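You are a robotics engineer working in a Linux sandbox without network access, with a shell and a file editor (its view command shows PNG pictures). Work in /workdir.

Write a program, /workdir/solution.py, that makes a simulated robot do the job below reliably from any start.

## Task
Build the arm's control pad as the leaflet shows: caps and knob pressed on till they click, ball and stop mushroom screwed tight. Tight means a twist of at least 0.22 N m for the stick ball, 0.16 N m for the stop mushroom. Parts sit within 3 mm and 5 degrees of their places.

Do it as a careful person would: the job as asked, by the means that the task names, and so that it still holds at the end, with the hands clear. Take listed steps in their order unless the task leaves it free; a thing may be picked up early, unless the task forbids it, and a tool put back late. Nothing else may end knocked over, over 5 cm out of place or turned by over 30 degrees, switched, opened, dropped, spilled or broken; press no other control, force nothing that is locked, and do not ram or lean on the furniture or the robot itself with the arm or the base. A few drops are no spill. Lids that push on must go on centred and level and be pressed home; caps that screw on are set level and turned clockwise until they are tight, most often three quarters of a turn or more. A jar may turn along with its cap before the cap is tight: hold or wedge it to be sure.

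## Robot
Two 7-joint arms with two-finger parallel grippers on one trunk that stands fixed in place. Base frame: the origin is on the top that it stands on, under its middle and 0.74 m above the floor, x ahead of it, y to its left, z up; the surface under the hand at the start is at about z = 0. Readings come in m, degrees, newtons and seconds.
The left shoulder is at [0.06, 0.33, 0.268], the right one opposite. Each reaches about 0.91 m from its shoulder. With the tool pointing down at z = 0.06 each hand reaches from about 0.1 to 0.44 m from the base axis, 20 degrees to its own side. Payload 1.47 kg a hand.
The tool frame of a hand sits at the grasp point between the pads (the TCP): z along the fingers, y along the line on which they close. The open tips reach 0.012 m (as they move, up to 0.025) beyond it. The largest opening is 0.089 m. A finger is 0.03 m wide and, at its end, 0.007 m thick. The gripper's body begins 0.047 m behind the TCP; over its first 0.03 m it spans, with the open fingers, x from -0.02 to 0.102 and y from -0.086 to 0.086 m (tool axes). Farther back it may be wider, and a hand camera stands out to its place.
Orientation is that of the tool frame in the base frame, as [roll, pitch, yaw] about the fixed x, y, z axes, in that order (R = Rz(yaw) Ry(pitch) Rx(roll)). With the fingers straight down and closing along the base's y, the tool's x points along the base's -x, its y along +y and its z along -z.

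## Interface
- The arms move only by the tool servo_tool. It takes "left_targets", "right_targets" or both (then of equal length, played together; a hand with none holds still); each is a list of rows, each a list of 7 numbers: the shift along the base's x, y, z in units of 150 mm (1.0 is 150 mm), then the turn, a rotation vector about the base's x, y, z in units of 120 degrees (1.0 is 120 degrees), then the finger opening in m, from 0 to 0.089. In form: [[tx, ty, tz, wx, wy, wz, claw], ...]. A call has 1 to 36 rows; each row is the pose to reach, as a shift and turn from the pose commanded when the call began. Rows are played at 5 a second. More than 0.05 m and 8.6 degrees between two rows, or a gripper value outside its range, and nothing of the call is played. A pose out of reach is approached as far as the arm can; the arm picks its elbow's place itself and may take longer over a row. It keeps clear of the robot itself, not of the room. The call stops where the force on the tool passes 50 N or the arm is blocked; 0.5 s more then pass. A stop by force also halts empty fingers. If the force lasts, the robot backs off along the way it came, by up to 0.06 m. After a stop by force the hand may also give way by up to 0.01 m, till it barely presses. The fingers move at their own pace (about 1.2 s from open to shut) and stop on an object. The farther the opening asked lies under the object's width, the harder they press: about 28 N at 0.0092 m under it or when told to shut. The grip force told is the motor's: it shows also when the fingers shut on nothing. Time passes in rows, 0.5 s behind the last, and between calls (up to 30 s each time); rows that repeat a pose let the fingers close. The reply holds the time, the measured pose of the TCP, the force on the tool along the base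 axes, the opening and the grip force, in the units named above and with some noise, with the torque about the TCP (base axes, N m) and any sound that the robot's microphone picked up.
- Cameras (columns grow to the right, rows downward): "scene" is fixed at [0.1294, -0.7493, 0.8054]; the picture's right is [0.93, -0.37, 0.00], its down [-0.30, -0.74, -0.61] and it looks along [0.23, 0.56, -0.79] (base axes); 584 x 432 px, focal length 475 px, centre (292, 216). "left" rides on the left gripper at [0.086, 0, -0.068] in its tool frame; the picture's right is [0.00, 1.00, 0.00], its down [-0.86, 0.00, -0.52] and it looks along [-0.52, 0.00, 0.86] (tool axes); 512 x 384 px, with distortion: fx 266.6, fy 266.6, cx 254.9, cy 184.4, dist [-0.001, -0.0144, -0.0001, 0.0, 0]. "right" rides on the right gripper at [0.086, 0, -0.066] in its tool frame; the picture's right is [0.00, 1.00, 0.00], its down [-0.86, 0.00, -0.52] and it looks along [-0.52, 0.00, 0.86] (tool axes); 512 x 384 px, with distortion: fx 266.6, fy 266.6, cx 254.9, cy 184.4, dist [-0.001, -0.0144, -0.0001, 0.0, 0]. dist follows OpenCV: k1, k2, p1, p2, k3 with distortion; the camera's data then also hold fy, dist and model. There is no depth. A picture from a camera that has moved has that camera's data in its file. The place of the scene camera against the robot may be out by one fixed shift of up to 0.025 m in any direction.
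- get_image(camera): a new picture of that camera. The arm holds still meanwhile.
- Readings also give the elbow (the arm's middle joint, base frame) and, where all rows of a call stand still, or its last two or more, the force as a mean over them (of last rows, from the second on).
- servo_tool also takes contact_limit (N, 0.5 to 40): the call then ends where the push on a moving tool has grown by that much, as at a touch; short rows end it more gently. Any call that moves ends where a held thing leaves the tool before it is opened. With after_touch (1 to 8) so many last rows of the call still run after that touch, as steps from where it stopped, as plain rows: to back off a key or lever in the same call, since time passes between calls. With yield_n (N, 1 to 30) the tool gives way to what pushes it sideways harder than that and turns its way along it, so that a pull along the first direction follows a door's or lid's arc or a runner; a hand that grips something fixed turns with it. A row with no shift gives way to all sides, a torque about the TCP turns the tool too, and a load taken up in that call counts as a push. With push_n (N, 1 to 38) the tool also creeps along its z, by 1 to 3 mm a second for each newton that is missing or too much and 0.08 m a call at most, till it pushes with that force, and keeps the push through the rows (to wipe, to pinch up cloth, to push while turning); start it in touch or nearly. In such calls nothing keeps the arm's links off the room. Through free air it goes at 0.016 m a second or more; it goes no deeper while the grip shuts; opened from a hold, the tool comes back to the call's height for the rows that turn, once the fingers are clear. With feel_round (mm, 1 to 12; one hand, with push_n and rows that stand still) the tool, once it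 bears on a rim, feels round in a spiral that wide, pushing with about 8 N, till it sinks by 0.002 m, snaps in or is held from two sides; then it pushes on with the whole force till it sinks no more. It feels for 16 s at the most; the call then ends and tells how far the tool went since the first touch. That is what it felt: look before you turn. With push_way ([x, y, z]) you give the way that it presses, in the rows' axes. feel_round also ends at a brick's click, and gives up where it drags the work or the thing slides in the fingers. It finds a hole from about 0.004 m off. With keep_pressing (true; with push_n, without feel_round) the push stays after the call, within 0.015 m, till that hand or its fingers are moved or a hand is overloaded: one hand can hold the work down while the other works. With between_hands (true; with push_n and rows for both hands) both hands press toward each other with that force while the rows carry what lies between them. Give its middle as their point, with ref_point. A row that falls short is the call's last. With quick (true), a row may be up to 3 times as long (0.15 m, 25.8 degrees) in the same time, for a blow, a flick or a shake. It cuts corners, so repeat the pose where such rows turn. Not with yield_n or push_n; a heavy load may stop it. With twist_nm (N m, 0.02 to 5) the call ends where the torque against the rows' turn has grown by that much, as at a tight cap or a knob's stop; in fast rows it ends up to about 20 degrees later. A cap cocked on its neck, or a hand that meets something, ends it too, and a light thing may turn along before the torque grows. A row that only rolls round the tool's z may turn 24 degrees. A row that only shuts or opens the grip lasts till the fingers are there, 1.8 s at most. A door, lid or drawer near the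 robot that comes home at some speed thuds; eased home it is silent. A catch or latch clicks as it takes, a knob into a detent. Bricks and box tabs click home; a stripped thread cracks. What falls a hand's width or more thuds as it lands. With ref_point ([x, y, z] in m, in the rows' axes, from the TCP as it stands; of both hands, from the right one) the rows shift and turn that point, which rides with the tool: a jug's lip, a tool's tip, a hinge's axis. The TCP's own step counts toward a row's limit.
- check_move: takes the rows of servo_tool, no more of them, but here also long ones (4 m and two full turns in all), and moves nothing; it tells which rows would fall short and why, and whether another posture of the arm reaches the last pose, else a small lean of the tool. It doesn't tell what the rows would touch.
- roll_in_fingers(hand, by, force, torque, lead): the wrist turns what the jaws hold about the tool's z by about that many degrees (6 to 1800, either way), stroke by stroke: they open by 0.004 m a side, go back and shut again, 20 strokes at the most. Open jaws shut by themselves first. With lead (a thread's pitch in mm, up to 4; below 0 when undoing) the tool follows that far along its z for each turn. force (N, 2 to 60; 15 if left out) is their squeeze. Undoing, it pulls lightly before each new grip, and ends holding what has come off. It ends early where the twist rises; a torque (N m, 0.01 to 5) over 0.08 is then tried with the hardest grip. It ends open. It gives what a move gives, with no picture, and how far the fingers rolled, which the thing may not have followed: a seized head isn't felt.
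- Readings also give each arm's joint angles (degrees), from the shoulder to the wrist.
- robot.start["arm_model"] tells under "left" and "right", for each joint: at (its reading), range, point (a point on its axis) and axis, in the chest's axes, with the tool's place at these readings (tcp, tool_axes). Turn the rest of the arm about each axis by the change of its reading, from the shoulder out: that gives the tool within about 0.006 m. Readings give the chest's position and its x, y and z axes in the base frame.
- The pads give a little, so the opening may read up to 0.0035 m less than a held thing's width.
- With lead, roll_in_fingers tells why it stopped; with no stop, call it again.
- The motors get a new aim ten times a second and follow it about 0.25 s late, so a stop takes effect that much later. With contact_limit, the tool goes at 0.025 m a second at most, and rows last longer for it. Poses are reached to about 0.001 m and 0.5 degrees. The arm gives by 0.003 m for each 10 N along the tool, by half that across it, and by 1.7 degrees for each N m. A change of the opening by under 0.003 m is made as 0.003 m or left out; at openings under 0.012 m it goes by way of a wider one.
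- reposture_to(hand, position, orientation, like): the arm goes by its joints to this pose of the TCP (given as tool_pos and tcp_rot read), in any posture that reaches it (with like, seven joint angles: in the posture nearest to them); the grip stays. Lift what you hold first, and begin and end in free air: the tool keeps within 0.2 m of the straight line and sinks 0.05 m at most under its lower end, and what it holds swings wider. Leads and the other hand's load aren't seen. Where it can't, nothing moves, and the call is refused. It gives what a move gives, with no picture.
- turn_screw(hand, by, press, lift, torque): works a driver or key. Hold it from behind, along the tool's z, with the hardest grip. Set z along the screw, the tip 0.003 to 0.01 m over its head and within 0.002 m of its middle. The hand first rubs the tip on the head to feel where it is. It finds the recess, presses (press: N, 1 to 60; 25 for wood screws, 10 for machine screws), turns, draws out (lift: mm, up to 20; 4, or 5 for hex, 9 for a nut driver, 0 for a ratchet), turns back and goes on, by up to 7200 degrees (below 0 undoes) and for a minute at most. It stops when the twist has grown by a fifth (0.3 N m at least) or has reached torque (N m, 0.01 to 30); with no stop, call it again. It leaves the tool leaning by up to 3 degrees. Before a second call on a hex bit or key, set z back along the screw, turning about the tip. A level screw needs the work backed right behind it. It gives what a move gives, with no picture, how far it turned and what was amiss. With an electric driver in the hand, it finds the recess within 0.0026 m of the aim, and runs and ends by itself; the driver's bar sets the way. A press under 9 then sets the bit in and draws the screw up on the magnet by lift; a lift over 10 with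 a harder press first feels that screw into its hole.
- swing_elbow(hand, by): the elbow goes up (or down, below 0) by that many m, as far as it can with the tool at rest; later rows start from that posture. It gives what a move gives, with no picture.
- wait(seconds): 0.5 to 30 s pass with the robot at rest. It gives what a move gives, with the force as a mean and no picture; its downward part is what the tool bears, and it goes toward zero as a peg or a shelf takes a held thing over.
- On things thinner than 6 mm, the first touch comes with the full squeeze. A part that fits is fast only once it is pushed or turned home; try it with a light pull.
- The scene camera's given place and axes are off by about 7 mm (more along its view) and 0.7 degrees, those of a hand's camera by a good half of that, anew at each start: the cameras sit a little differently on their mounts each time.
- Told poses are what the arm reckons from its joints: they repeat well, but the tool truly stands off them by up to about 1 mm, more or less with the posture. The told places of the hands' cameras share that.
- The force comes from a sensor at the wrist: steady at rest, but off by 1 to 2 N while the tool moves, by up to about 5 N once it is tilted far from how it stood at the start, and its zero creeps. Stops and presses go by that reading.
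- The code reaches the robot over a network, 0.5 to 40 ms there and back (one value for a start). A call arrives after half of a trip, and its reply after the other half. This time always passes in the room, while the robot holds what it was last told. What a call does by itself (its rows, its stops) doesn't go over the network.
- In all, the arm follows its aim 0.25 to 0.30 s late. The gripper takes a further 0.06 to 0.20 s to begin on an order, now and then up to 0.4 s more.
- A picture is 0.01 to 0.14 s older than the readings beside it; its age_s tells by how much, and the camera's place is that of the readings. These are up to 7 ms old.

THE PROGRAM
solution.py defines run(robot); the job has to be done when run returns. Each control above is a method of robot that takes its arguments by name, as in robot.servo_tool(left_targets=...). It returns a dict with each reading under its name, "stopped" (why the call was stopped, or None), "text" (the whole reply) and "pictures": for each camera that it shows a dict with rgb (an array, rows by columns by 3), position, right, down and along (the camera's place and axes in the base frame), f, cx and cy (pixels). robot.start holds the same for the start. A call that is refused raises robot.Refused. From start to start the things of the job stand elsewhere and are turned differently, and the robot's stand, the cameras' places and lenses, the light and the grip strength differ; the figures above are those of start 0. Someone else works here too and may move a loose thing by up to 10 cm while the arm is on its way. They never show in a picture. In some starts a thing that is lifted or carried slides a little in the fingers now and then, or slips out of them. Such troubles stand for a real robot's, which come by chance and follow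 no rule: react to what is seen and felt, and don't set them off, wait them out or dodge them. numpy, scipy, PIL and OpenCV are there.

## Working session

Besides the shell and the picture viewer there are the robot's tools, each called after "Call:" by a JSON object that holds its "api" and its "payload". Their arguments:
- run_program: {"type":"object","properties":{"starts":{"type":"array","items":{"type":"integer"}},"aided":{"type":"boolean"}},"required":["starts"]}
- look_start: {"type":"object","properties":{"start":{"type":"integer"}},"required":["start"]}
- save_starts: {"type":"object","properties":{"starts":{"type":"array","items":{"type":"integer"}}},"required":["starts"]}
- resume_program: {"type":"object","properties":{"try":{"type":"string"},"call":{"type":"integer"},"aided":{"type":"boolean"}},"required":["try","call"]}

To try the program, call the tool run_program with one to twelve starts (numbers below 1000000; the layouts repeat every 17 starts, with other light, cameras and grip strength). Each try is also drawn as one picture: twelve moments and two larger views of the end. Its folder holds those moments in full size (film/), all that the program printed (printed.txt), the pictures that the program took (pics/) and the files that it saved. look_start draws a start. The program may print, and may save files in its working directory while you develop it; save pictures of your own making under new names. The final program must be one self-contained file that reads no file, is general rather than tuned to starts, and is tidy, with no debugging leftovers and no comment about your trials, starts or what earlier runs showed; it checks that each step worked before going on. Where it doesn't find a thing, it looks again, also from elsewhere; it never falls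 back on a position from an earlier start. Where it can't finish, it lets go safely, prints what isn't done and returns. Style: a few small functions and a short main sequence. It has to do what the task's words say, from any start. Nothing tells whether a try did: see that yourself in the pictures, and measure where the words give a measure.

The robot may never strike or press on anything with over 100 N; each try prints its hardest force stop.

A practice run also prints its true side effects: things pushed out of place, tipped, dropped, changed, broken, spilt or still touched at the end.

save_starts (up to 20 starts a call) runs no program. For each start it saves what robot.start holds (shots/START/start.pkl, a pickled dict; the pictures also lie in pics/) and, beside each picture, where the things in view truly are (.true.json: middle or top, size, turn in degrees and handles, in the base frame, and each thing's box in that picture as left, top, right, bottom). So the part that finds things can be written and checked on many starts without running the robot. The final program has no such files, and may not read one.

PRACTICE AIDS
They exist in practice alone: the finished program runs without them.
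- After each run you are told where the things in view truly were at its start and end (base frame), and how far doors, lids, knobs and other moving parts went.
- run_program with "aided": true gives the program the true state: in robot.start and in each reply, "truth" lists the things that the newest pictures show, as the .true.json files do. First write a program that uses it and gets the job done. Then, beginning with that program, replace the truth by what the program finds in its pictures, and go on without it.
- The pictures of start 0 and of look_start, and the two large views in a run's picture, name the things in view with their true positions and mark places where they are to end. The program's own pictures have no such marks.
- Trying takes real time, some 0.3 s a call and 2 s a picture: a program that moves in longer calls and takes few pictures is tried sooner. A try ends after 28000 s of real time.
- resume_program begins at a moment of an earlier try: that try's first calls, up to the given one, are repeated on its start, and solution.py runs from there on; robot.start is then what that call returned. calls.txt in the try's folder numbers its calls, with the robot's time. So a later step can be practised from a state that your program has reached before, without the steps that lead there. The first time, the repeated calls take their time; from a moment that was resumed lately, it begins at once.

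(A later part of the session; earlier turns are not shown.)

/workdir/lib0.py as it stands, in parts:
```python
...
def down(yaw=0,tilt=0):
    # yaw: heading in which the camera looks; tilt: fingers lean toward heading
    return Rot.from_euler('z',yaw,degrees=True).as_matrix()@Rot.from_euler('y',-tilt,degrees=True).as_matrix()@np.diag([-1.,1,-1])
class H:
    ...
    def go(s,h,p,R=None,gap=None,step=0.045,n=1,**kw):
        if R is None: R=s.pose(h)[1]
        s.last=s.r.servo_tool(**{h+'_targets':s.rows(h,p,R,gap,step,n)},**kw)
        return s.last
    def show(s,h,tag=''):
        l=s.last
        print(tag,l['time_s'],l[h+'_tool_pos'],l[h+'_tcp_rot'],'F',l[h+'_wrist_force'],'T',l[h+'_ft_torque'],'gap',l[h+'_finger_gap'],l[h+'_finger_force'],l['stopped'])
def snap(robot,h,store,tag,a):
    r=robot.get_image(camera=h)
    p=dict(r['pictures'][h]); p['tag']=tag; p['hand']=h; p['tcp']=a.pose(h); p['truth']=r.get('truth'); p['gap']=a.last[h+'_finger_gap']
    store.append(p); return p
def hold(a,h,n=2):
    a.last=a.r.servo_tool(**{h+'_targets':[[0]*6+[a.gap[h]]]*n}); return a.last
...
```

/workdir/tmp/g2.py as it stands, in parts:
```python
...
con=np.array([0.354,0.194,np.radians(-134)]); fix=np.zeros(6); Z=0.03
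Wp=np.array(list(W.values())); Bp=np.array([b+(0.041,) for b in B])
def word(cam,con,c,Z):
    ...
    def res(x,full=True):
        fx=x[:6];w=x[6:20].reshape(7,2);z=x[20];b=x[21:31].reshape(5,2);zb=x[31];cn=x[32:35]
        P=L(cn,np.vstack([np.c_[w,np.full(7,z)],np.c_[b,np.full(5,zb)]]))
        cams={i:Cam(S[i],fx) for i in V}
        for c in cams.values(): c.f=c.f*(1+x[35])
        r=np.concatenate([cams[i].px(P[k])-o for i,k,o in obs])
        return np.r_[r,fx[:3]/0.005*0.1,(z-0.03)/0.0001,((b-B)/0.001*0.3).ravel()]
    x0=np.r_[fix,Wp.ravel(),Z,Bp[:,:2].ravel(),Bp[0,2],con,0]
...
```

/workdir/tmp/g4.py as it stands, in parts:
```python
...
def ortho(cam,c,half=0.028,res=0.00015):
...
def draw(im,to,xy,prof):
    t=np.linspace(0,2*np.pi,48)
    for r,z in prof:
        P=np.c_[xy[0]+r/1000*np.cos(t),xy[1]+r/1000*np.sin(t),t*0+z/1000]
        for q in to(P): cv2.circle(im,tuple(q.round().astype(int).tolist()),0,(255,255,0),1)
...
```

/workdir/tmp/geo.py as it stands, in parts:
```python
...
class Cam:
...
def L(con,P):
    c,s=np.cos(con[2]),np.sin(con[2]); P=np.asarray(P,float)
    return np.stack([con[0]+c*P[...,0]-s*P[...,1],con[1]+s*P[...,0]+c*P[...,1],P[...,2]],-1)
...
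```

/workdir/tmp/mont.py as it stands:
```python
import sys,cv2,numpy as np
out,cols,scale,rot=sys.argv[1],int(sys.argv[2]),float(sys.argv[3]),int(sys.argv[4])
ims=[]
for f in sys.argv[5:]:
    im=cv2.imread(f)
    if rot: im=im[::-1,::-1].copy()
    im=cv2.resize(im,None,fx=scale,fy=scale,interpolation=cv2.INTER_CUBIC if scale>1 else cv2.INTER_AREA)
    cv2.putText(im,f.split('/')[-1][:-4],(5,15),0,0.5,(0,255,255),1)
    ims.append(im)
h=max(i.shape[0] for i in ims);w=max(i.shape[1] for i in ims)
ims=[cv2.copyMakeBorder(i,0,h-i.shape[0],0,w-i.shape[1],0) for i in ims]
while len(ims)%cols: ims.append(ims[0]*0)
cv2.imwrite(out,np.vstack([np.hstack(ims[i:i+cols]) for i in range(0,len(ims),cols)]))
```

Call:
{"api": "run_program", "payload": {"starts": [1]}}

```text
start 1: the program ran to its end; ended at 167 s after 159 calls; force stops 0; side effects: none; picture: runs/008_start1/film.png
truly, at the start (base frame, m): pad console middle [0.354, 0.194, 0.04], turned -134.0 degrees; button ring middle [0.065, 0.078, 0.006], turned -56.0 degrees; button ring middle [0.226, 0.271, 0.006], turned 91.0 degrees; button ring middle [0.452, 0.372, 0.006], turned -90.0 degrees; button ring middle [0.328, -0.042, 0.006], turned -128.0 degrees; button ring middle [0.302, 0.469, 0.006], turned 120.0 degrees; dust disc middle [0.613, 0.378, 0.006], turned 26.0 degrees; stick sleeve middle [0.21, 0.063, 0.011], turned -121.0 degrees; stop collar middle [0.093, -0.087, 0.006], turned -41.0 degrees; button cap middle [0.553, 0.289, 0.01], turned -25.0 degrees; button cap middle [0.17, -0.165, 0.01], turned -75.0 degrees; button cap middle [0.466, 0.112, 0.01], turned -177.0 degrees; button cap middle [0.084, 0.162, 0.01], turned -148.0 degrees; button cap middle [0.176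, 0.362, 0.01], turned -98.0 degrees; stop mushroom middle [0.11, 0.01, 0.014], turned -62.0 degrees; speed knob middle [0.524, 0.354, 0.01], turned -45.0 degrees
truly, at the end (base frame, m): pad console middle [0.354, 0.194, 0.04], turned -134.0 degrees; button ring middle [0.065, 0.078, 0.006], turned -56.0 degrees; button ring middle [0.226, 0.271, 0.006], turned 91.0 degrees; button ring middle [0.452, 0.372, 0.006], turned -90.0 degrees; button ring middle [0.328, -0.042, 0.006], turned -128.0 degrees; button ring middle [0.302, 0.469, 0.006], turned 120.0 degrees; dust disc middle [0.613, 0.378, 0.006], turned 26.0 degrees; stick sleeve middle [0.21, 0.063, 0.011], turned -121.0 degrees; stop collar middle [0.093, -0.087, 0.006], turned -41.0 degrees; button cap middle [0.553, 0.289, 0.01], turned -25.0 degrees; button cap middle [0.17, -0.165, 0.01], turned -75.0 degrees; button cap middle [0.466, 0.112, 0.01], turned -177.0 degrees; button cap middle [0.084, 0.162, 0.01], turned -148.0 degrees; button cap middle [0.176, 0.362, 0.01], turned -98.0 degrees; stick ball middle [0.036, 0.237, 0.016], turned 15.0 degrees; stop mushroom middle [0.11, 0.01, 0.014], turned -62.0 degrees
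 asked; the commanded pose now lies on the row's line, as far along as the tool got
console z stop 0.0604 z 0.0604 f 0.4 gap 0.0 stopped in row 7 (left hand): the force on the tool changed by as much as was asked; the commanded pose now lies on the row's line, as far along as the tool got
console z stop 0.0604 z 0.0604 f 0.2 gap 0.0 stopped in row 7 (left hand): the force on the tool changed by as much as was asked; the commanded pose now lies on the row's line, as far along as the tool got
stem z stop 0.0766 z 0.0765 f 0.2 gap 0.0 stopped in row 7 (left hand): the force on the tool changed by as much as was asked; the commanded pose now lies on the row's line, as far along as the tool got
stud z stop 0.0845 z 0.0845 f 0.0 gap 0.0 stopped in row 7 (left hand): the force on the tool changed by as much as was asked; the commanded pose now lies on the row's line, as far along as the tool got
speed z stop 0.0756 z 0.0756 f 0.2 gap 0.0 stopped in row 7 (left hand): the force on the tool changed by as much as was asked; the commanded pose now lies on the row's line, as far along as the tool got
stick z stop 0.1044 z 0.1044 f -0.1 gap 0.0 stopped in row 11 (left hand): the force on the tool changed by as much as was asked; the commanded pose now lies on the row's line, as far along as the tool got
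0 0 [-0.8 -0.1  0.2] [-0.14 -0.43 -0.3 ] [-1.8 -0.9  0.8]
0 1 [ 0.8 -0.7  0.4] [-0.    0.14  0.2 ] [ 0.5 -1.2  0.2]
0 2 [ 0.2  0.6 -0.5] [-0.    0.14  0.2 ] [ 0.1  0.4 -0.9]
0 3 [-0.5 -0.5  0.3] [ 0.42  0.01 -0.3 ] [-1.1 -1.8 -0.2]
1 0 [-0.4  0.1  0.5] [-0.28 -0.43 -0.3 ] [-1.5 -0.5  1.1]
1 1 [ 0.4 -0.3 -0.4] [-0.    0.14  0.2 ] [ 0.3 -0.7 -0.5]
1 2 [ 0.3 -0.2 -0.3] [-0.07  0.07  0.2 ] [ 0.2 -0.6 -0.5]
1 3 [-0.4  1.1 -0.4] [-0.07  0.07  0.2 ] [-0.2  0.8 -0.5]
2 0 [-0.3 -0.5  0.4] [-0.    0.14 -0.3 ] None
2 1 [-0.  -0.2  0.4] [-0.07  0.07 -0.3 ] None
2 2 [-0.  -0.2  0.4] [ 0.35 -0.06  0.2 ] None
2 3 [ 0.3  1.  -0.7] [-0.07  0.07  0.3 ] None
3 0 [-0.6 -0.6  0.1] [-0.07 -0.21 -0.3 ] None
3 1 [ 0.8  0.1 -0.1] [-0.14 -0.29  0.2 ] None
3 2 [0.3 0.1 0.2] [-0.    0.14  0.2 ] None
3 3 [0.3 0.1 0.2] [-0.    0.14 -0.3 ] None
4 0 [-0.4 -0.2 -0.4] [-0.01  0.28  0.2 ] None
4 1 [-0.1 -0.1  0.2] [ 0.22 -0.21 -0.2 ] None
4 2 [0.3 0.  0.3] [ 0.14 -0.14 -0.1 ] None
4 3 [-0.1 -0.1 -0.5] [-0.21  0.07 -0.1 ] None
5 0 [0.2 0.5 0.2] [-0.35 -0.08  0.3 ] None
5 1 [-0.4 -0.4  0.3] [ 0.35  0.22 -0.2 ] None
5 2 [-0.2 -0.3 -0.2] [ 0.22 -0.21 -0.2 ] None
5 3 [-0.  -0.1 -0.1] [-0.28 -0.01  0.4 ] None
```

```bash
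cd /workdir; cat runs/008_start1/printed.txt 2>/dev/null | cut -c1-330 || ls runs; ls runs
```

```text
time_s: 17.5
left_tool_pos: [0.4205, 0.4699, 0.0123]
left_tcp_rot: [-180.0, 0.0, -44.1]
left_wrist_force: [-0.1, 0.0, 0.2]
left_ft_torque: [0.0, -0.02, 0.01]
left_finger_gap: 0.0888
left_finger_force: 0.1
left_joint angles: [-0.8, 11.7, -18.9, 146.2, 9.6, 22.9, -72.3]
left_elbow: [0.1681, 0.3489, 0.5451]
right_tool_pos: [0.3484, -0.2967, 0.347]
right_tcp_rot: [-179.7, -0.4, -179.3]
right_wrist_force: [-0.3, -0.4, 0.4]
right_ft_torque: [0.05, -0.05, -0.01]
right_finger_gap: 0.0888
right_finger_force: 0.0
right_joint angles: [26.0, -37.4, -13.0, 129.1, -8.0, 88.1, -164.8]
right_elbow: [-0.0581, -0.401, 0.532]
left joints allow a turn about the tool's z of: [110.0, -290.0]
the right forearm leant on something, up to 22 N
chest position: [0.0001, -0.0001, 0.2681]
chest axes: [[1.0, 0.0, 0.0], [0.0, 1.0, 0.0], [0.0, 0.0, 1.0]]
stopped in row 12 (left hand): the force on the tool changed by as much as was asked; the commanded pose now lies on the row's line, as far along as the tool got
table0.089 z stop 0.0123 z 0.0123 f 0.0 gap 0.0888 stopped in row 12 (left hand): the force on the tool changed by as much as was asked; the commanded pose now lies on the row's line, as far along as the tool got
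table0.07 z stop 0.0189 z 0.0189 f 0.5 gap 0.0701 stopped in row 9 (left hand): the force on the tool changed by as much as was asked; the commanded pose now lies on the row's line, as far along as the tool got
table0.056 z stop 0.0222 z 0.0222 f 0.7 gap 0.0559 stopped in row 8 (left hand): the force on the tool changed by as much as was asked; the commanded pose now lies on the row's line, as far along as the tool got
table0.048 z stop 0.0235 z 0.0235 f 0.6 gap 0.048 stopped in row 6 (left hand): the force on the tool changed by as much as was asked; the commanded pose now lies on the row's line, as far along as the tool got
table0.04 z stop 0.0245 z 0.0245 f 0.4 gap 0.0401 stopped in row 6 (left hand): the force on the tool changed by as much as was asked; the commanded pose now lies on the row's line, as far along as the tool got
table0.034 z stop 0.0249 z 0.0249 f 0.2 gap 0.0341 stopped in row 6 (left hand): the force on the tool changed by as much as was asked; the commanded pose now lies on the row's line, as far along as the tool got
table0.03 z stop 0.0252 z 0.0252 f 0.4 gap 0.03 stopped in row 6 (left hand): the force on the tool changed by as much as was asked; the commanded pose now lies on the row's line, as far along as the tool got
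table0.022 z stop 0.0254 z 0.0254 f 0.3 gap 0.0221 stopped in row 6 (left hand): the force on the tool changed by as much as was asked; the commanded pose now lies on the row's line, as far along as the tool got
table0.015 z stop 0.0254 z 0.0254 f 0.6 gap 0.0149 stopped in row 5 (left hand): the force on the tool changed by as much as was asked; the commanded pose now lies on the row's line, as far along as the tool got
table0.0 z stop 0.0245 z 0.0245 f 0.4 gap 0.0 stopped in row 6 (left hand): the force on the tool changed by as much as was asked; the commanded pose now lies on the row's line, as far along as the tool got
console z stop 0.0604 z 0.0604 f 0.4 gap 0.0 stopped in row 7 (left hand): the force on the tool changed by as much as was asked; the commanded pose now lies on the row's line, as far along as the tool got
console z stop 0.0604 z 0.0604 f 0.2 gap 0.0 stopped in row 7 (left hand): the force on the tool changed by as much as was asked; the commanded pose now lies on the row's line, as far along as the tool got
stem z stop 0.0766 z 0.0765 f 0.2 gap 0.0 stopped in row 7 (left hand): the force on the tool changed by as much as was asked; the commanded pose now lies on the row's line, as far along as the tool got
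stud z stop 0.0845 z 0.0845 f 0.0 gap 0.0 stopped in row 7 (left hand): the force on the tool changed by as much as was asked; the commanded pose now lies on the row's line, as far along as the tool got
speed z stop 0.0756 z 0.0756 f 0.2 gap 0.0 stopped in row 7 (left hand): the force on the tool changed by as much as was asked; the commanded pose now lies on the row's line, as far along as the tool got
stick z stop 0.1044 z 0.1044 f -0.1 gap 0.0 stopped in row 11 (left hand): the force on the tool changed by as much as was asked; the commanded pose now lies on the row's line, as far along as the tool got
0 0 [-0.8 -0.1  0.2] [-0.14 -0.43 -0.3 ] [-1.8 -0.9  0.8]
0 1 [ 0.8 -0.7  0.4] [-0.    0.14  0.2 ] [ 0.5 -1.2  0.2]
0 2 [ 0.2  0.6 -0.5] [-0.    0.14  0.2 ] [ 0.1  0.4 -0.9]
0 3 [-0.5 -0.5  0.3] [ 0.42  0.01 -0.3 ] [-1.1 -1.8 -0.2]
1 0 [-0.4  0.1  0.5] [-0.28 -0.43 -0.3 ] [-1.5 -0.5  1.1]
1 1 [ 0.4 -0.3 -0.4] [-0.    0.14  0.2 ] [ 0.3 -0.7 -0.5]
1 2 [ 0.3 -0.2 -0.3] [-0.07  0.07  0.2 ] [ 0.2 -0.6 -0.5]
1 3 [-0.4  1.1 -0.4] [-0.07  0.07  0.2 ] [-0.2  0.8 -0.5]
2 0 [-0.3 -0.5  0.4] [-0.    0.14 -0.3 ] None
2 1 [-0.  -0.2  0.4] [-0.07  0.07 -0.3 ] None
2 2 [-0.  -0.2  0.4] [ 0.35 -0.06  0.2 ] None
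2 3 [ 0.3  1.  -0.7] [-0.07  0.07  0.3 ] None
3 0 [-0.6 -0.6  0.1] [-0.07 -0.21 -0.3 ] None
3 1 [ 0.8  0.1 -0.1] [-0.14 -0.29  0.2 ] None
3 2 [0.3 0.1 0.2] [-0.    0.14  0.2 ] None
3 3 [0.3 0.1 0.2] [-0.    0.14 -0.3 ] None
4 0 [-0.4 -0.2 -0.4] [-0.01  0.28  0.2 ] None
4 1 [-0.1 -0.1  0.2] [ 0.22 -0.21 -0.2 ] None
4 2 [0.3 0.  0.3] [ 0.14 -0.14 -0.1 ] None
4 3 [-0.1 -0.1 -0.5] [-0.21  0.07 -0.1 ] None
5 0 [0.2 0.5 0.2] [-0.35 -0.08  0.3 ] None
5 1 [-0.4 -0.4  0.3] [ 0.35  0.22 -0.2 ] None
5 2 [-0.2 -0.3 -0.2] [ 0.22 -0.21 -0.2 ] None
5 3 [-0.  -0.1 -0.1] [-0.28 -0.01  0.4 ] None
002_start1
003_start0
004_start1
005_start3
006_start3
008_start1
```

View /workdir/runs/008_start1/film.png

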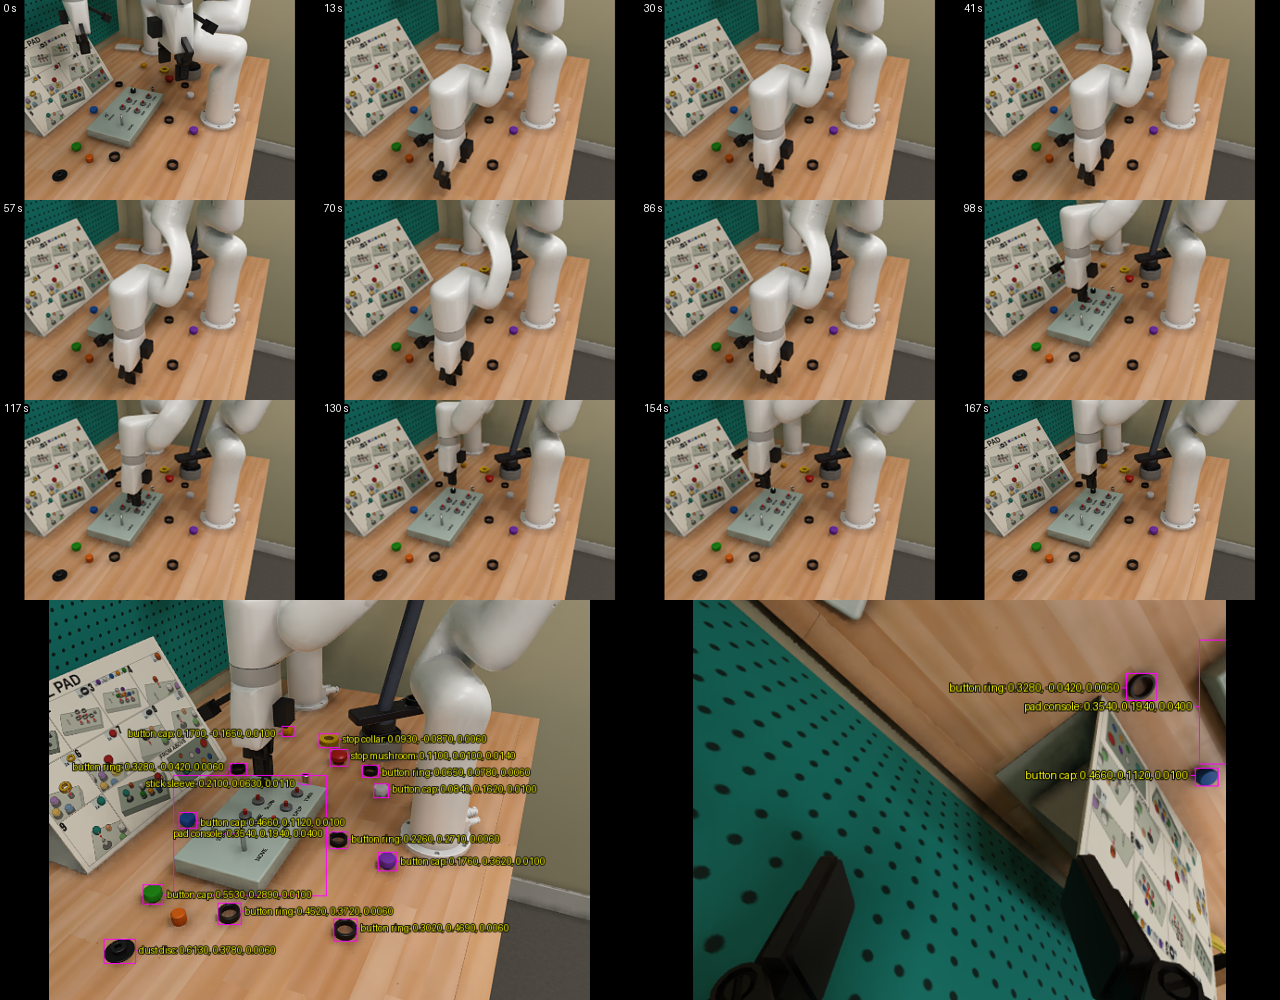

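```bash
cd /workdir; cat lib0.py > solution.py; cat >> solution.py <<'E'
def run(robot):
    a=H(robot); S=[]
    T=robot.start['truth']
    if isinstance(T,dict): T=T['things']
    con=[t for t in T if 'console' in t['name']][0]
    f=con['yaw']+90
    if con['centre'][1]>0:
        h='left'; P=[(0.30,0.28,0.38),(0.42,0.40,0.38)]
    else:
        h='left'; P=[(0.36,0.1,0.4),(0.36,0.3,0.4)]; f=f-20
    for p in P:
      for dh in (0,-35):
        a.go(h,p,down(f+dh,50)); a.go(h,p,down(f+dh,80)); hold(a,h); a.show(h); snap(robot,h,S,'room',a)
        print([l for l in a.last['text'].split('\n') if 'lean' in l or 'reach' in l])
    pickle.dump(S,open('room.pkl','wb'))
E
```

```text
(no output)
```

Call:
{"api": "run_program", "payload": {"starts": [1,0], "aided": true}}

```text
start 1: the program ran to its end; ended at 18 s after 16 calls; force stops 0; side effects: none; picture: runs/009_start1/film.png
truly, at the start (base frame, m): pad console middle [0.354, 0.194, 0.04], turned -134.0 degrees; button ring middle [0.065, 0.078, 0.006], turned -56.0 degrees; button ring middle [0.226, 0.271, 0.006], turned 91.0 degrees; button ring middle [0.452, 0.372, 0.006], turned -90.0 degrees; button ring middle [0.328, -0.042, 0.006], turned -128.0 degrees; button ring middle [0.302, 0.469, 0.006], turned 120.0 degrees; dust disc middle [0.613, 0.378, 0.006], turned 26.0 degrees; stick sleeve middle [0.21, 0.063, 0.011], turned -121.0 degrees; stop collar middle [0.093, -0.087, 0.006], turned -41.0 degrees; button cap middle [0.553, 0.289, 0.01], turned -25.0 degrees; button cap middle [0.17, -0.165, 0.01], turned -75.0 degrees; button cap middle [0.466, 0.112, 0.01], turned -177.0 degrees; button cap middle [0.084, 0.162, 0.01], turned -148.0 degrees; button cap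 middle [0.176, 0.362, 0.01], turned -98.0 degrees; stop mushroom middle [0.11, 0.01, 0.014], turned -62.0 degrees; speed knob middle [0.524, 0.354, 0.01], turned -45.0 degrees
truly, at the end (base frame, m): pad console middle [0.354, 0.194, 0.04], turned -134.0 degrees; button ring middle [0.226, 0.271, 0.006], turned 91.0 degrees; button ring middle [0.452, 0.372, 0.006], turned -90.0 degrees; button ring middle [0.328, -0.042, 0.006], turned -128.0 degrees; button ring middle [0.302, 0.469, 0.006], turned 120.0 degrees; dust disc middle [0.613, 0.378, 0.006], turned 26.0 degrees; stick sleeve middle [0.21, 0.063, 0.011], turned -121.0 degrees; button cap middle [0.553, 0.289, 0.01], turned -25.0 degrees; button cap middle [0.466, 0.112, 0.01], turned -177.0 degrees; button cap middle [0.084, 0.162, 0.01], turned -148.0 degrees; button cap middle [0.176, 0.362, 0.01], turned -98.0 degrees; speed knob middle [0.524, 0.354, 0.01], turned -45.0 degrees; leaflet middle [0.559, -0.022, 0.133], turned -137.0 degrees
 4.7 [0.2999, 0.2799, 0.3798] [179.3, 79.5, 135.3] F [0.1, -0.9, 0.5] T [0.1, 0.04, 0.09] gap 0.0888 0.1 None
[]
 8.8 [0.2999, 0.2794, 0.3802] [-179.7, 80.3, 101.2] F [0.3, -1.3, 0.8] T [0.15, 0.02, 0.0] gap 0.0888 0.0 None
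[]
 13.6 [0.4201, 0.4007, 0.3799] [179.3, 79.8, 135.5] F [0.1, -1.1, 0.6] T [0.1, 0.06, 0.12] gap 0.0888 0.0 None
[]
 18.4 [0.4202, 0.4004, 0.3812] [-179.9, 80.0, 101.3] F [0.5, -0.8, 1.1] T [0.2, 0.03, -0.04] gap 0.0888 0.1 None
[]

start 0: the program ran to its end; ended at 17 s after 16 calls; force stops 0; side effects: none; picture: runs/009_start0/film.png
truly, at the start (base frame, m): pad console middle [0.352, -0.195, 0.04], turned -87.0 degrees; button ring middle [0.253, -0.518, 0.006], turned 93.0 degrees; button ring middle [0.171, -0.308, 0.006], turned -104.0 degrees; button ring middle [0.5, -0.157, 0.006], turned 84.0 degrees; button ring middle [0.479, -0.086, 0.006], turned -145.0 degrees; dust disc middle [0.507, 0.049, 0.006], turned 91.0 degrees; stick sleeve middle [0.211, -0.049, 0.011], turned 83.0 degrees; stop collar middle [0.427, -0.411, 0.006], turned -138.0 degrees; button cap middle [0.233, 0.052, 0.01], turned 47.0 degrees; button cap middle [0.17, -0.468, 0.01], turned -93.0 degrees; button cap middle [0.227, -0.259, 0.01], turned -99.0 degrees; button cap middle [0.485, -0.309, 0.01], turned 145.0 degrees; button cap middle [0.311, 0.167, 0.01], turned -78.0 degrees; stick ball middle [0.456, -0.498, 0.016], turned -130.0 degrees; stop mushroom middle [0.254, -0.422, 0.014], turned -144.0 degrees; speed knob middle [0.469, -0.012, 0.01], turned -110.0 degrees
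truly, at the end (base frame, m): pad console middle [0.352, -0.195, 0.04], turned -87.0 degrees; button ring middle [0.253, -0.518, 0.006], turned 93.0 degrees; button ring middle [0.171, -0.308, 0.006], turned -104.0 degrees; button ring middle [0.5, -0.157, 0.006], turned 84.0 degrees; button ring middle [0.479, -0.086, 0.006], turned -145.0 degrees; dust disc middle [0.507, 0.049, 0.006], turned 91.0 degrees; stick sleeve middle [0.211, -0.049, 0.011], turned 83.0 degrees; stop collar middle [0.427, -0.411, 0.006], turned -138.0 degrees; button cap middle [0.233, 0.052, 0.01], turned 47.0 degrees; button cap middle [0.17, -0.468, 0.01], turned -93.0 degrees; button cap middle [0.227, -0.259, 0.01], turned -99.0 degrees; button cap middle [0.485, -0.309, 0.01], turned 145.0 degrees; button cap middle [0.311, 0.167, 0.01], turned -78.0 degrees; stick ball middle [0.456, -0.498, 0.016], turned -130.0 degrees; stop mushroom middle [0.254, -0.422, 0.014], turned -144.0 degrees; speed knob middle [0.469, -0.012, 0.01], turned -110.0 degrees
 4.6 [0.3607, 0.0997, 0.4012] [179.8, 80.1, 162.9] F [-0.4, 0.1, 1.8] T [0.05, 0.22, 0.01] gap 0.0889 0.1 None
[]
 8.9 [0.3597, 0.1001, 0.4005] [180.0, 79.9, 128.2] F [0.0, -0.9, 1.4] T [0.16, 0.12, 0.08] gap 0.0889 0.0 None
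[]
 13.3 [0.3603, 0.2997, 0.4003] [179.9, 80.2, 163.2] F [-0.5, -0.4, 1.6] T [0.06, 0.2, 0.09] gap 0.0889 0.1 None
[]
 17.1 [0.3601, 0.2985, 0.4013] [-179.8, 55.0, 128.5] F [0.0, -0.8, 0.9] T [0.14, 0.07, 0.06] gap 0.0889 0.0 None
[]
```

```bash
cd /workdir; ls runs; python3 tmp/mont.py tmp/a.png 4 1 1 $(ls runs/009*/pics/*left.png | tail -4) $(ls runs/010*/pics/*left.png | tail -4)
```

```text
002_start1
003_start0
004_start1
005_start3
006_start3
008_start1
009_start0
009_start1ls: cannot access 'runs/010*/pics/*left.png': No such file or directory
```

View /workdir/tmp/a.png

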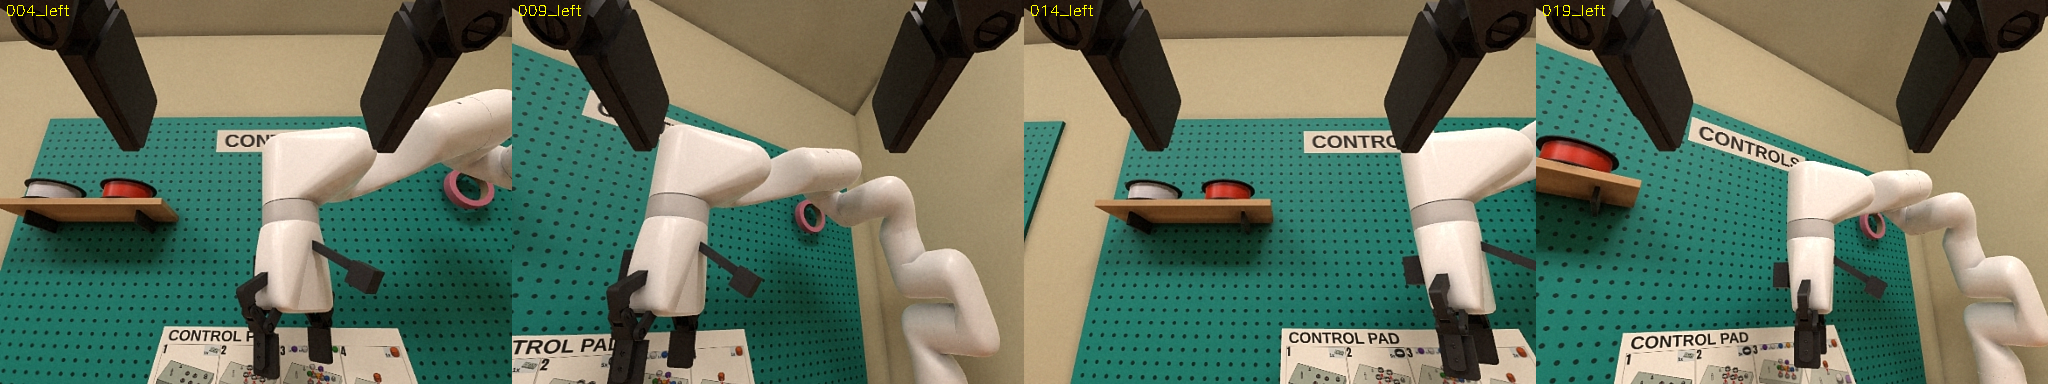

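```bash
cd /workdir; python3 tmp/mont.py tmp/a.png 2 1.5 1 $(ls runs/009_start0/pics/*left.png | tail -4); cat > tmp/r1.py <<'E'
import sys; sys.path.insert(0,'tmp')
from geo import *
np.set_printoptions(suppress=True,precision=3)
S=pickle.load(open('runs/009_start1/room.pkl','rb'))
def ray(p,x,y):
    c=Cam(p); x,y=511-x,383-y
    d=cv2.undistortPoints(np.array([[[x,y]]],float),np.array([[c.f[0],0,c.c[0]],[0,c.f[1],c.c[1]],[0,0,1]]),c.k)[0,0]
    d=c.R@np.r_[d,1]; return c.t,d/np.linalg.norm(d)
def tri(obs):
    A=np.zeros((3,3));b=np.zeros(3)
    for i,x,y in obs:
        t,d=ray(S[i],x,y); M=np.eye(3)-np.outer(d,d); A+=M;b+=M@t
    P=np.linalg.solve(A,b); a=np.radians(-135); q=P[:2]-[0.354,0.194]
    return P,np.array([q@[np.cos(a),np.sin(a)],q@[-np.sin(a),np.cos(a)]])
print('shelf front right',tri([(0,168,200),(2,1272-1024,202),(3,1641-1536,182)]))
print('sign left',tri([(0,217,130),(2,1304-1024,131),(3,1694-1536,118)]))
print('board corner',tri([(0,52,119),(2,1138-1024,119)]))
print('tape',tri([(1,810-512,215),(3,1872-1536,226),(0,469,188)]))
print('room corner',tri([(1,856-512,114),(3,1900-1536,131)]))
E
python3 tmp/r1.py
```

```text
shelf front right (array([0.761, 0.098, 0.509]), array([-0.22 ,  0.356]))
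sign left (array([ 0.754, -0.012,  0.738]), array([-0.137,  0.429]))
board corner (array([1.064, 0.321, 0.771]), array([-0.592,  0.413]))
tape (array([ 0.306, -0.43 ,  0.553]), array([0.475, 0.407]))
room corner (array([ 0.104, -0.625,  1.051]), array([0.756, 0.402]))
```

View /workdir/tmp/a.png

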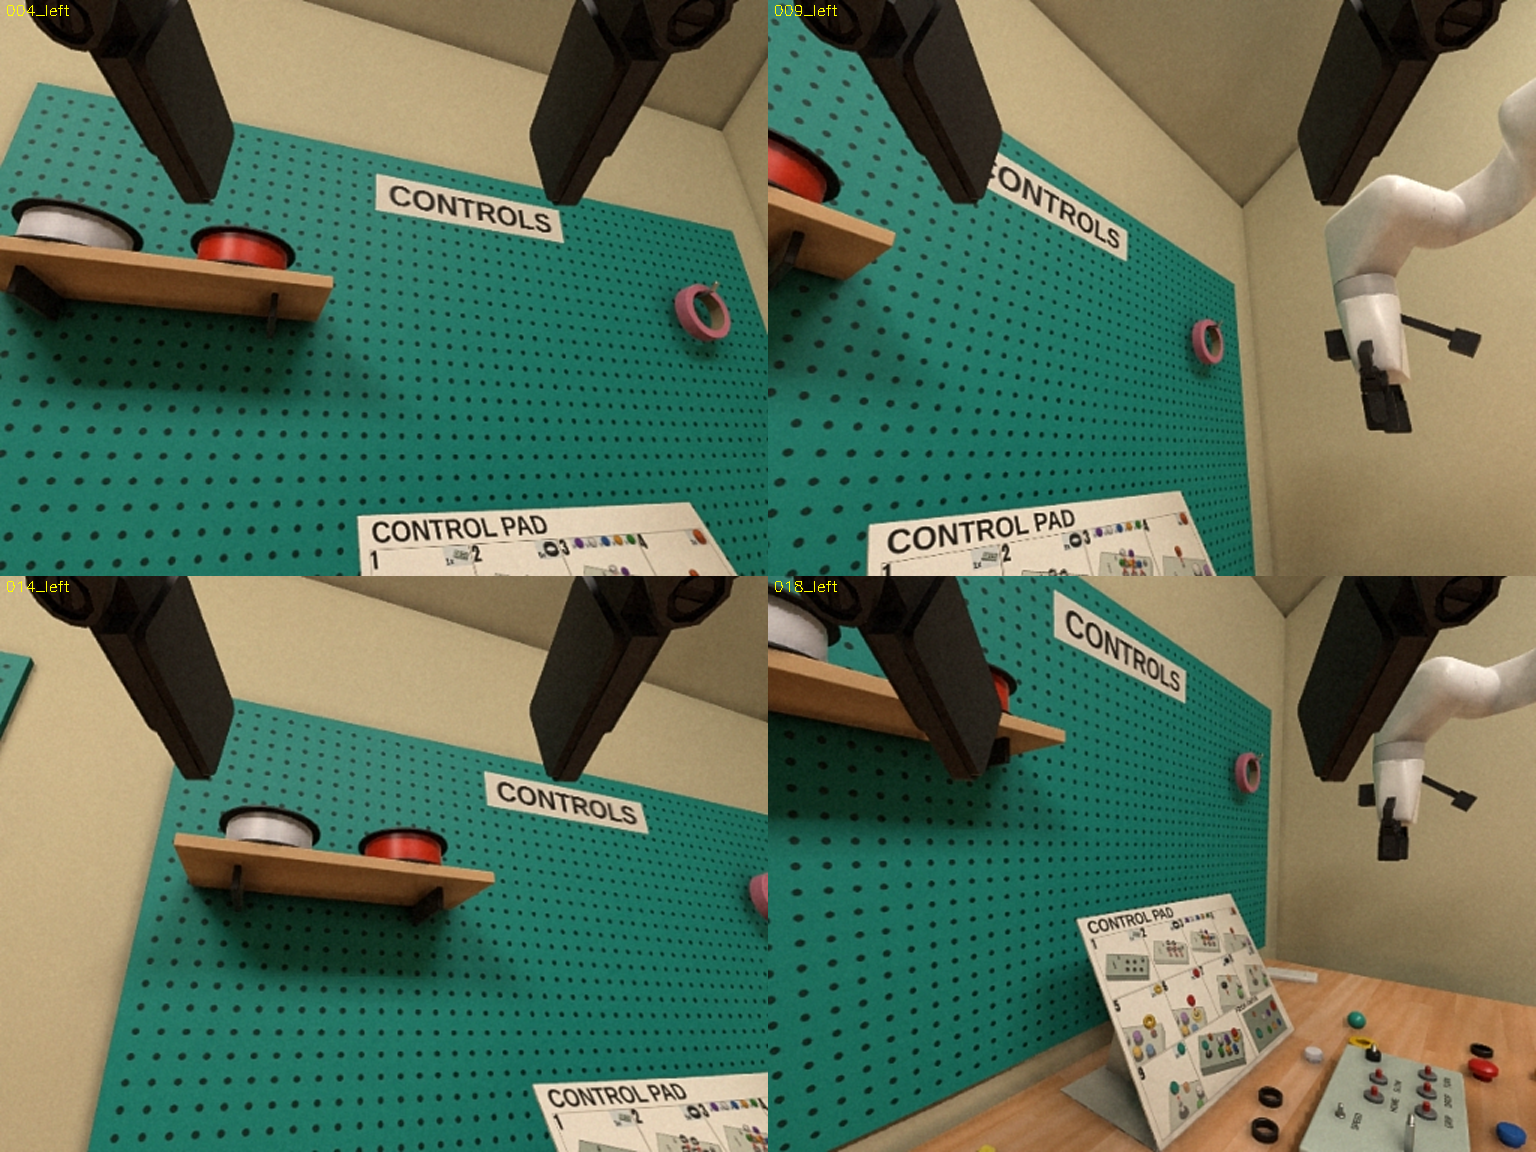

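```bash
cd /workdir; sed -i 's/Z=0.03$/Z=0.036/; s/(z-0.03)/(z-0.036)/; s/b+(0.041,)/b+(0.047,)/; s/^B=.*/B=[(0,.021),(.05,.021),(0,-.037),(.05,-.037),(.10,-.037)]/' tmp/g2.py; sed -i 's/Z=0.03$/Z=0.036/' tmp/g2.py; python3 tmp/g2.py | tail -26 | head -16; cat > tmp/g5.py <<'E'
import sys; sys.path.insert(0,'tmp')
from g4 import *
items=[((0.452,0.372),[(17,0),(17,12),(13,12),(13,0)],[13,15,17]),
   ((0.613,0.378),[(21,0),(21,2),(11,12),(11,3),(5.5,12)],[16,18,24]),
   ((0.210,0.063),[(7.75,0),(7.75,22),(5.25,22)],[19,20,0]),
   ((0.553,0.289),[(15,7),(15,18),(13.5,20),(11,0)],[21,23,26]),
   ((0.524,0.354),[(11,0),(11,18),(9.5,20)],[24,26,15]),
   ((0.11,0.01),[(20,13),(20,20),(12,0),(8,26.5)],[19,20]),
   (L(con,[0.05,-0.037,0])[:2],[(12,36),(12,41),(4,41),(4,52)],[7,8,6]),
   (L(con,[0.113,0.036,0])[:2],[(11,36),(11,48),(4,48),(4,60)],[7,8,6]),
   (L(con,[-0.062,0.051,0])[:2],[(6,36),(6,39),(3,39),(3,51)],[7,3,6]),
   (L(con,[-0.087,-0.022,0])[:2],[(4.5,36),(4.5,70),(3,70),(3,80)],[7,3,4]),
   ]
ims=[]
for xy,prof,views in items:
    zc=(min(z for r,z in prof)+max(z for r,z in prof))/2000
    for i in views:
        im,to=ortho(Cam(S[i],fix),np.r_[xy,zc]); draw(im,to,xy,prof); ims.append(im)
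while len(ims)%5: ims.append(ims[0]*0)
cv2.imwrite('tmp/a.png',np.vstack([np.hstack(ims[i:i+5]) for i in range(0,15,5)]))
cv2.imwrite('tmp/b.png',np.vstack([np.hstack(ims[i:i+5]) for i in range(15,len(ims),5)]))
E
python3 tmp/g5.py
```

```text
[ 86.919  -0.467 -67.848] [-0.517 -0.002  0.856] [-0.001  1.     0.002]
73 0.2482811464782203 0.48499336038829266 [-0.159  2.243  2.097] [-0.256  0.198 -0.292] [354.193 192.911] -134.1678377830554 -0.00024304005598780297
71 0.2557598982717817 0.4798622349504434 [-0.184  2.264  1.791] [-0.246  0.196 -0.272] [354.212 192.891] -134.19797017882297 0.0014729440443252179
71 0.25879473710844275 0.4766814316823845 [-0.177  2.305  1.692] [-0.239  0.194 -0.272] [354.211 192.89 ] -134.19891674957097 0.0018553801281736145
71 0.2669322144247129 0.4770594356523015 [-0.181  2.3    1.698] [-0.239  0.194 -0.272] [354.212 192.889] -134.1986233032694 0.0018952346477363752
[[-86.13  -54.722]
 [-62.078  32.351]
 [ -0.569  -2.736]
 [ 50.62   -2.841]
 [ -0.4   -60.55 ]
 [ 48.855 -60.454]
 [100.62  -60.395]] 0.035999887355867316 [[  0.051  20.97   47.184]
 [ 50.03   21.092  47.184]
 [ -0.013 -37.004  47.184]
 [ 49.929 -37.119  47.184]
 [100.002 -36.94   47.184]]
```

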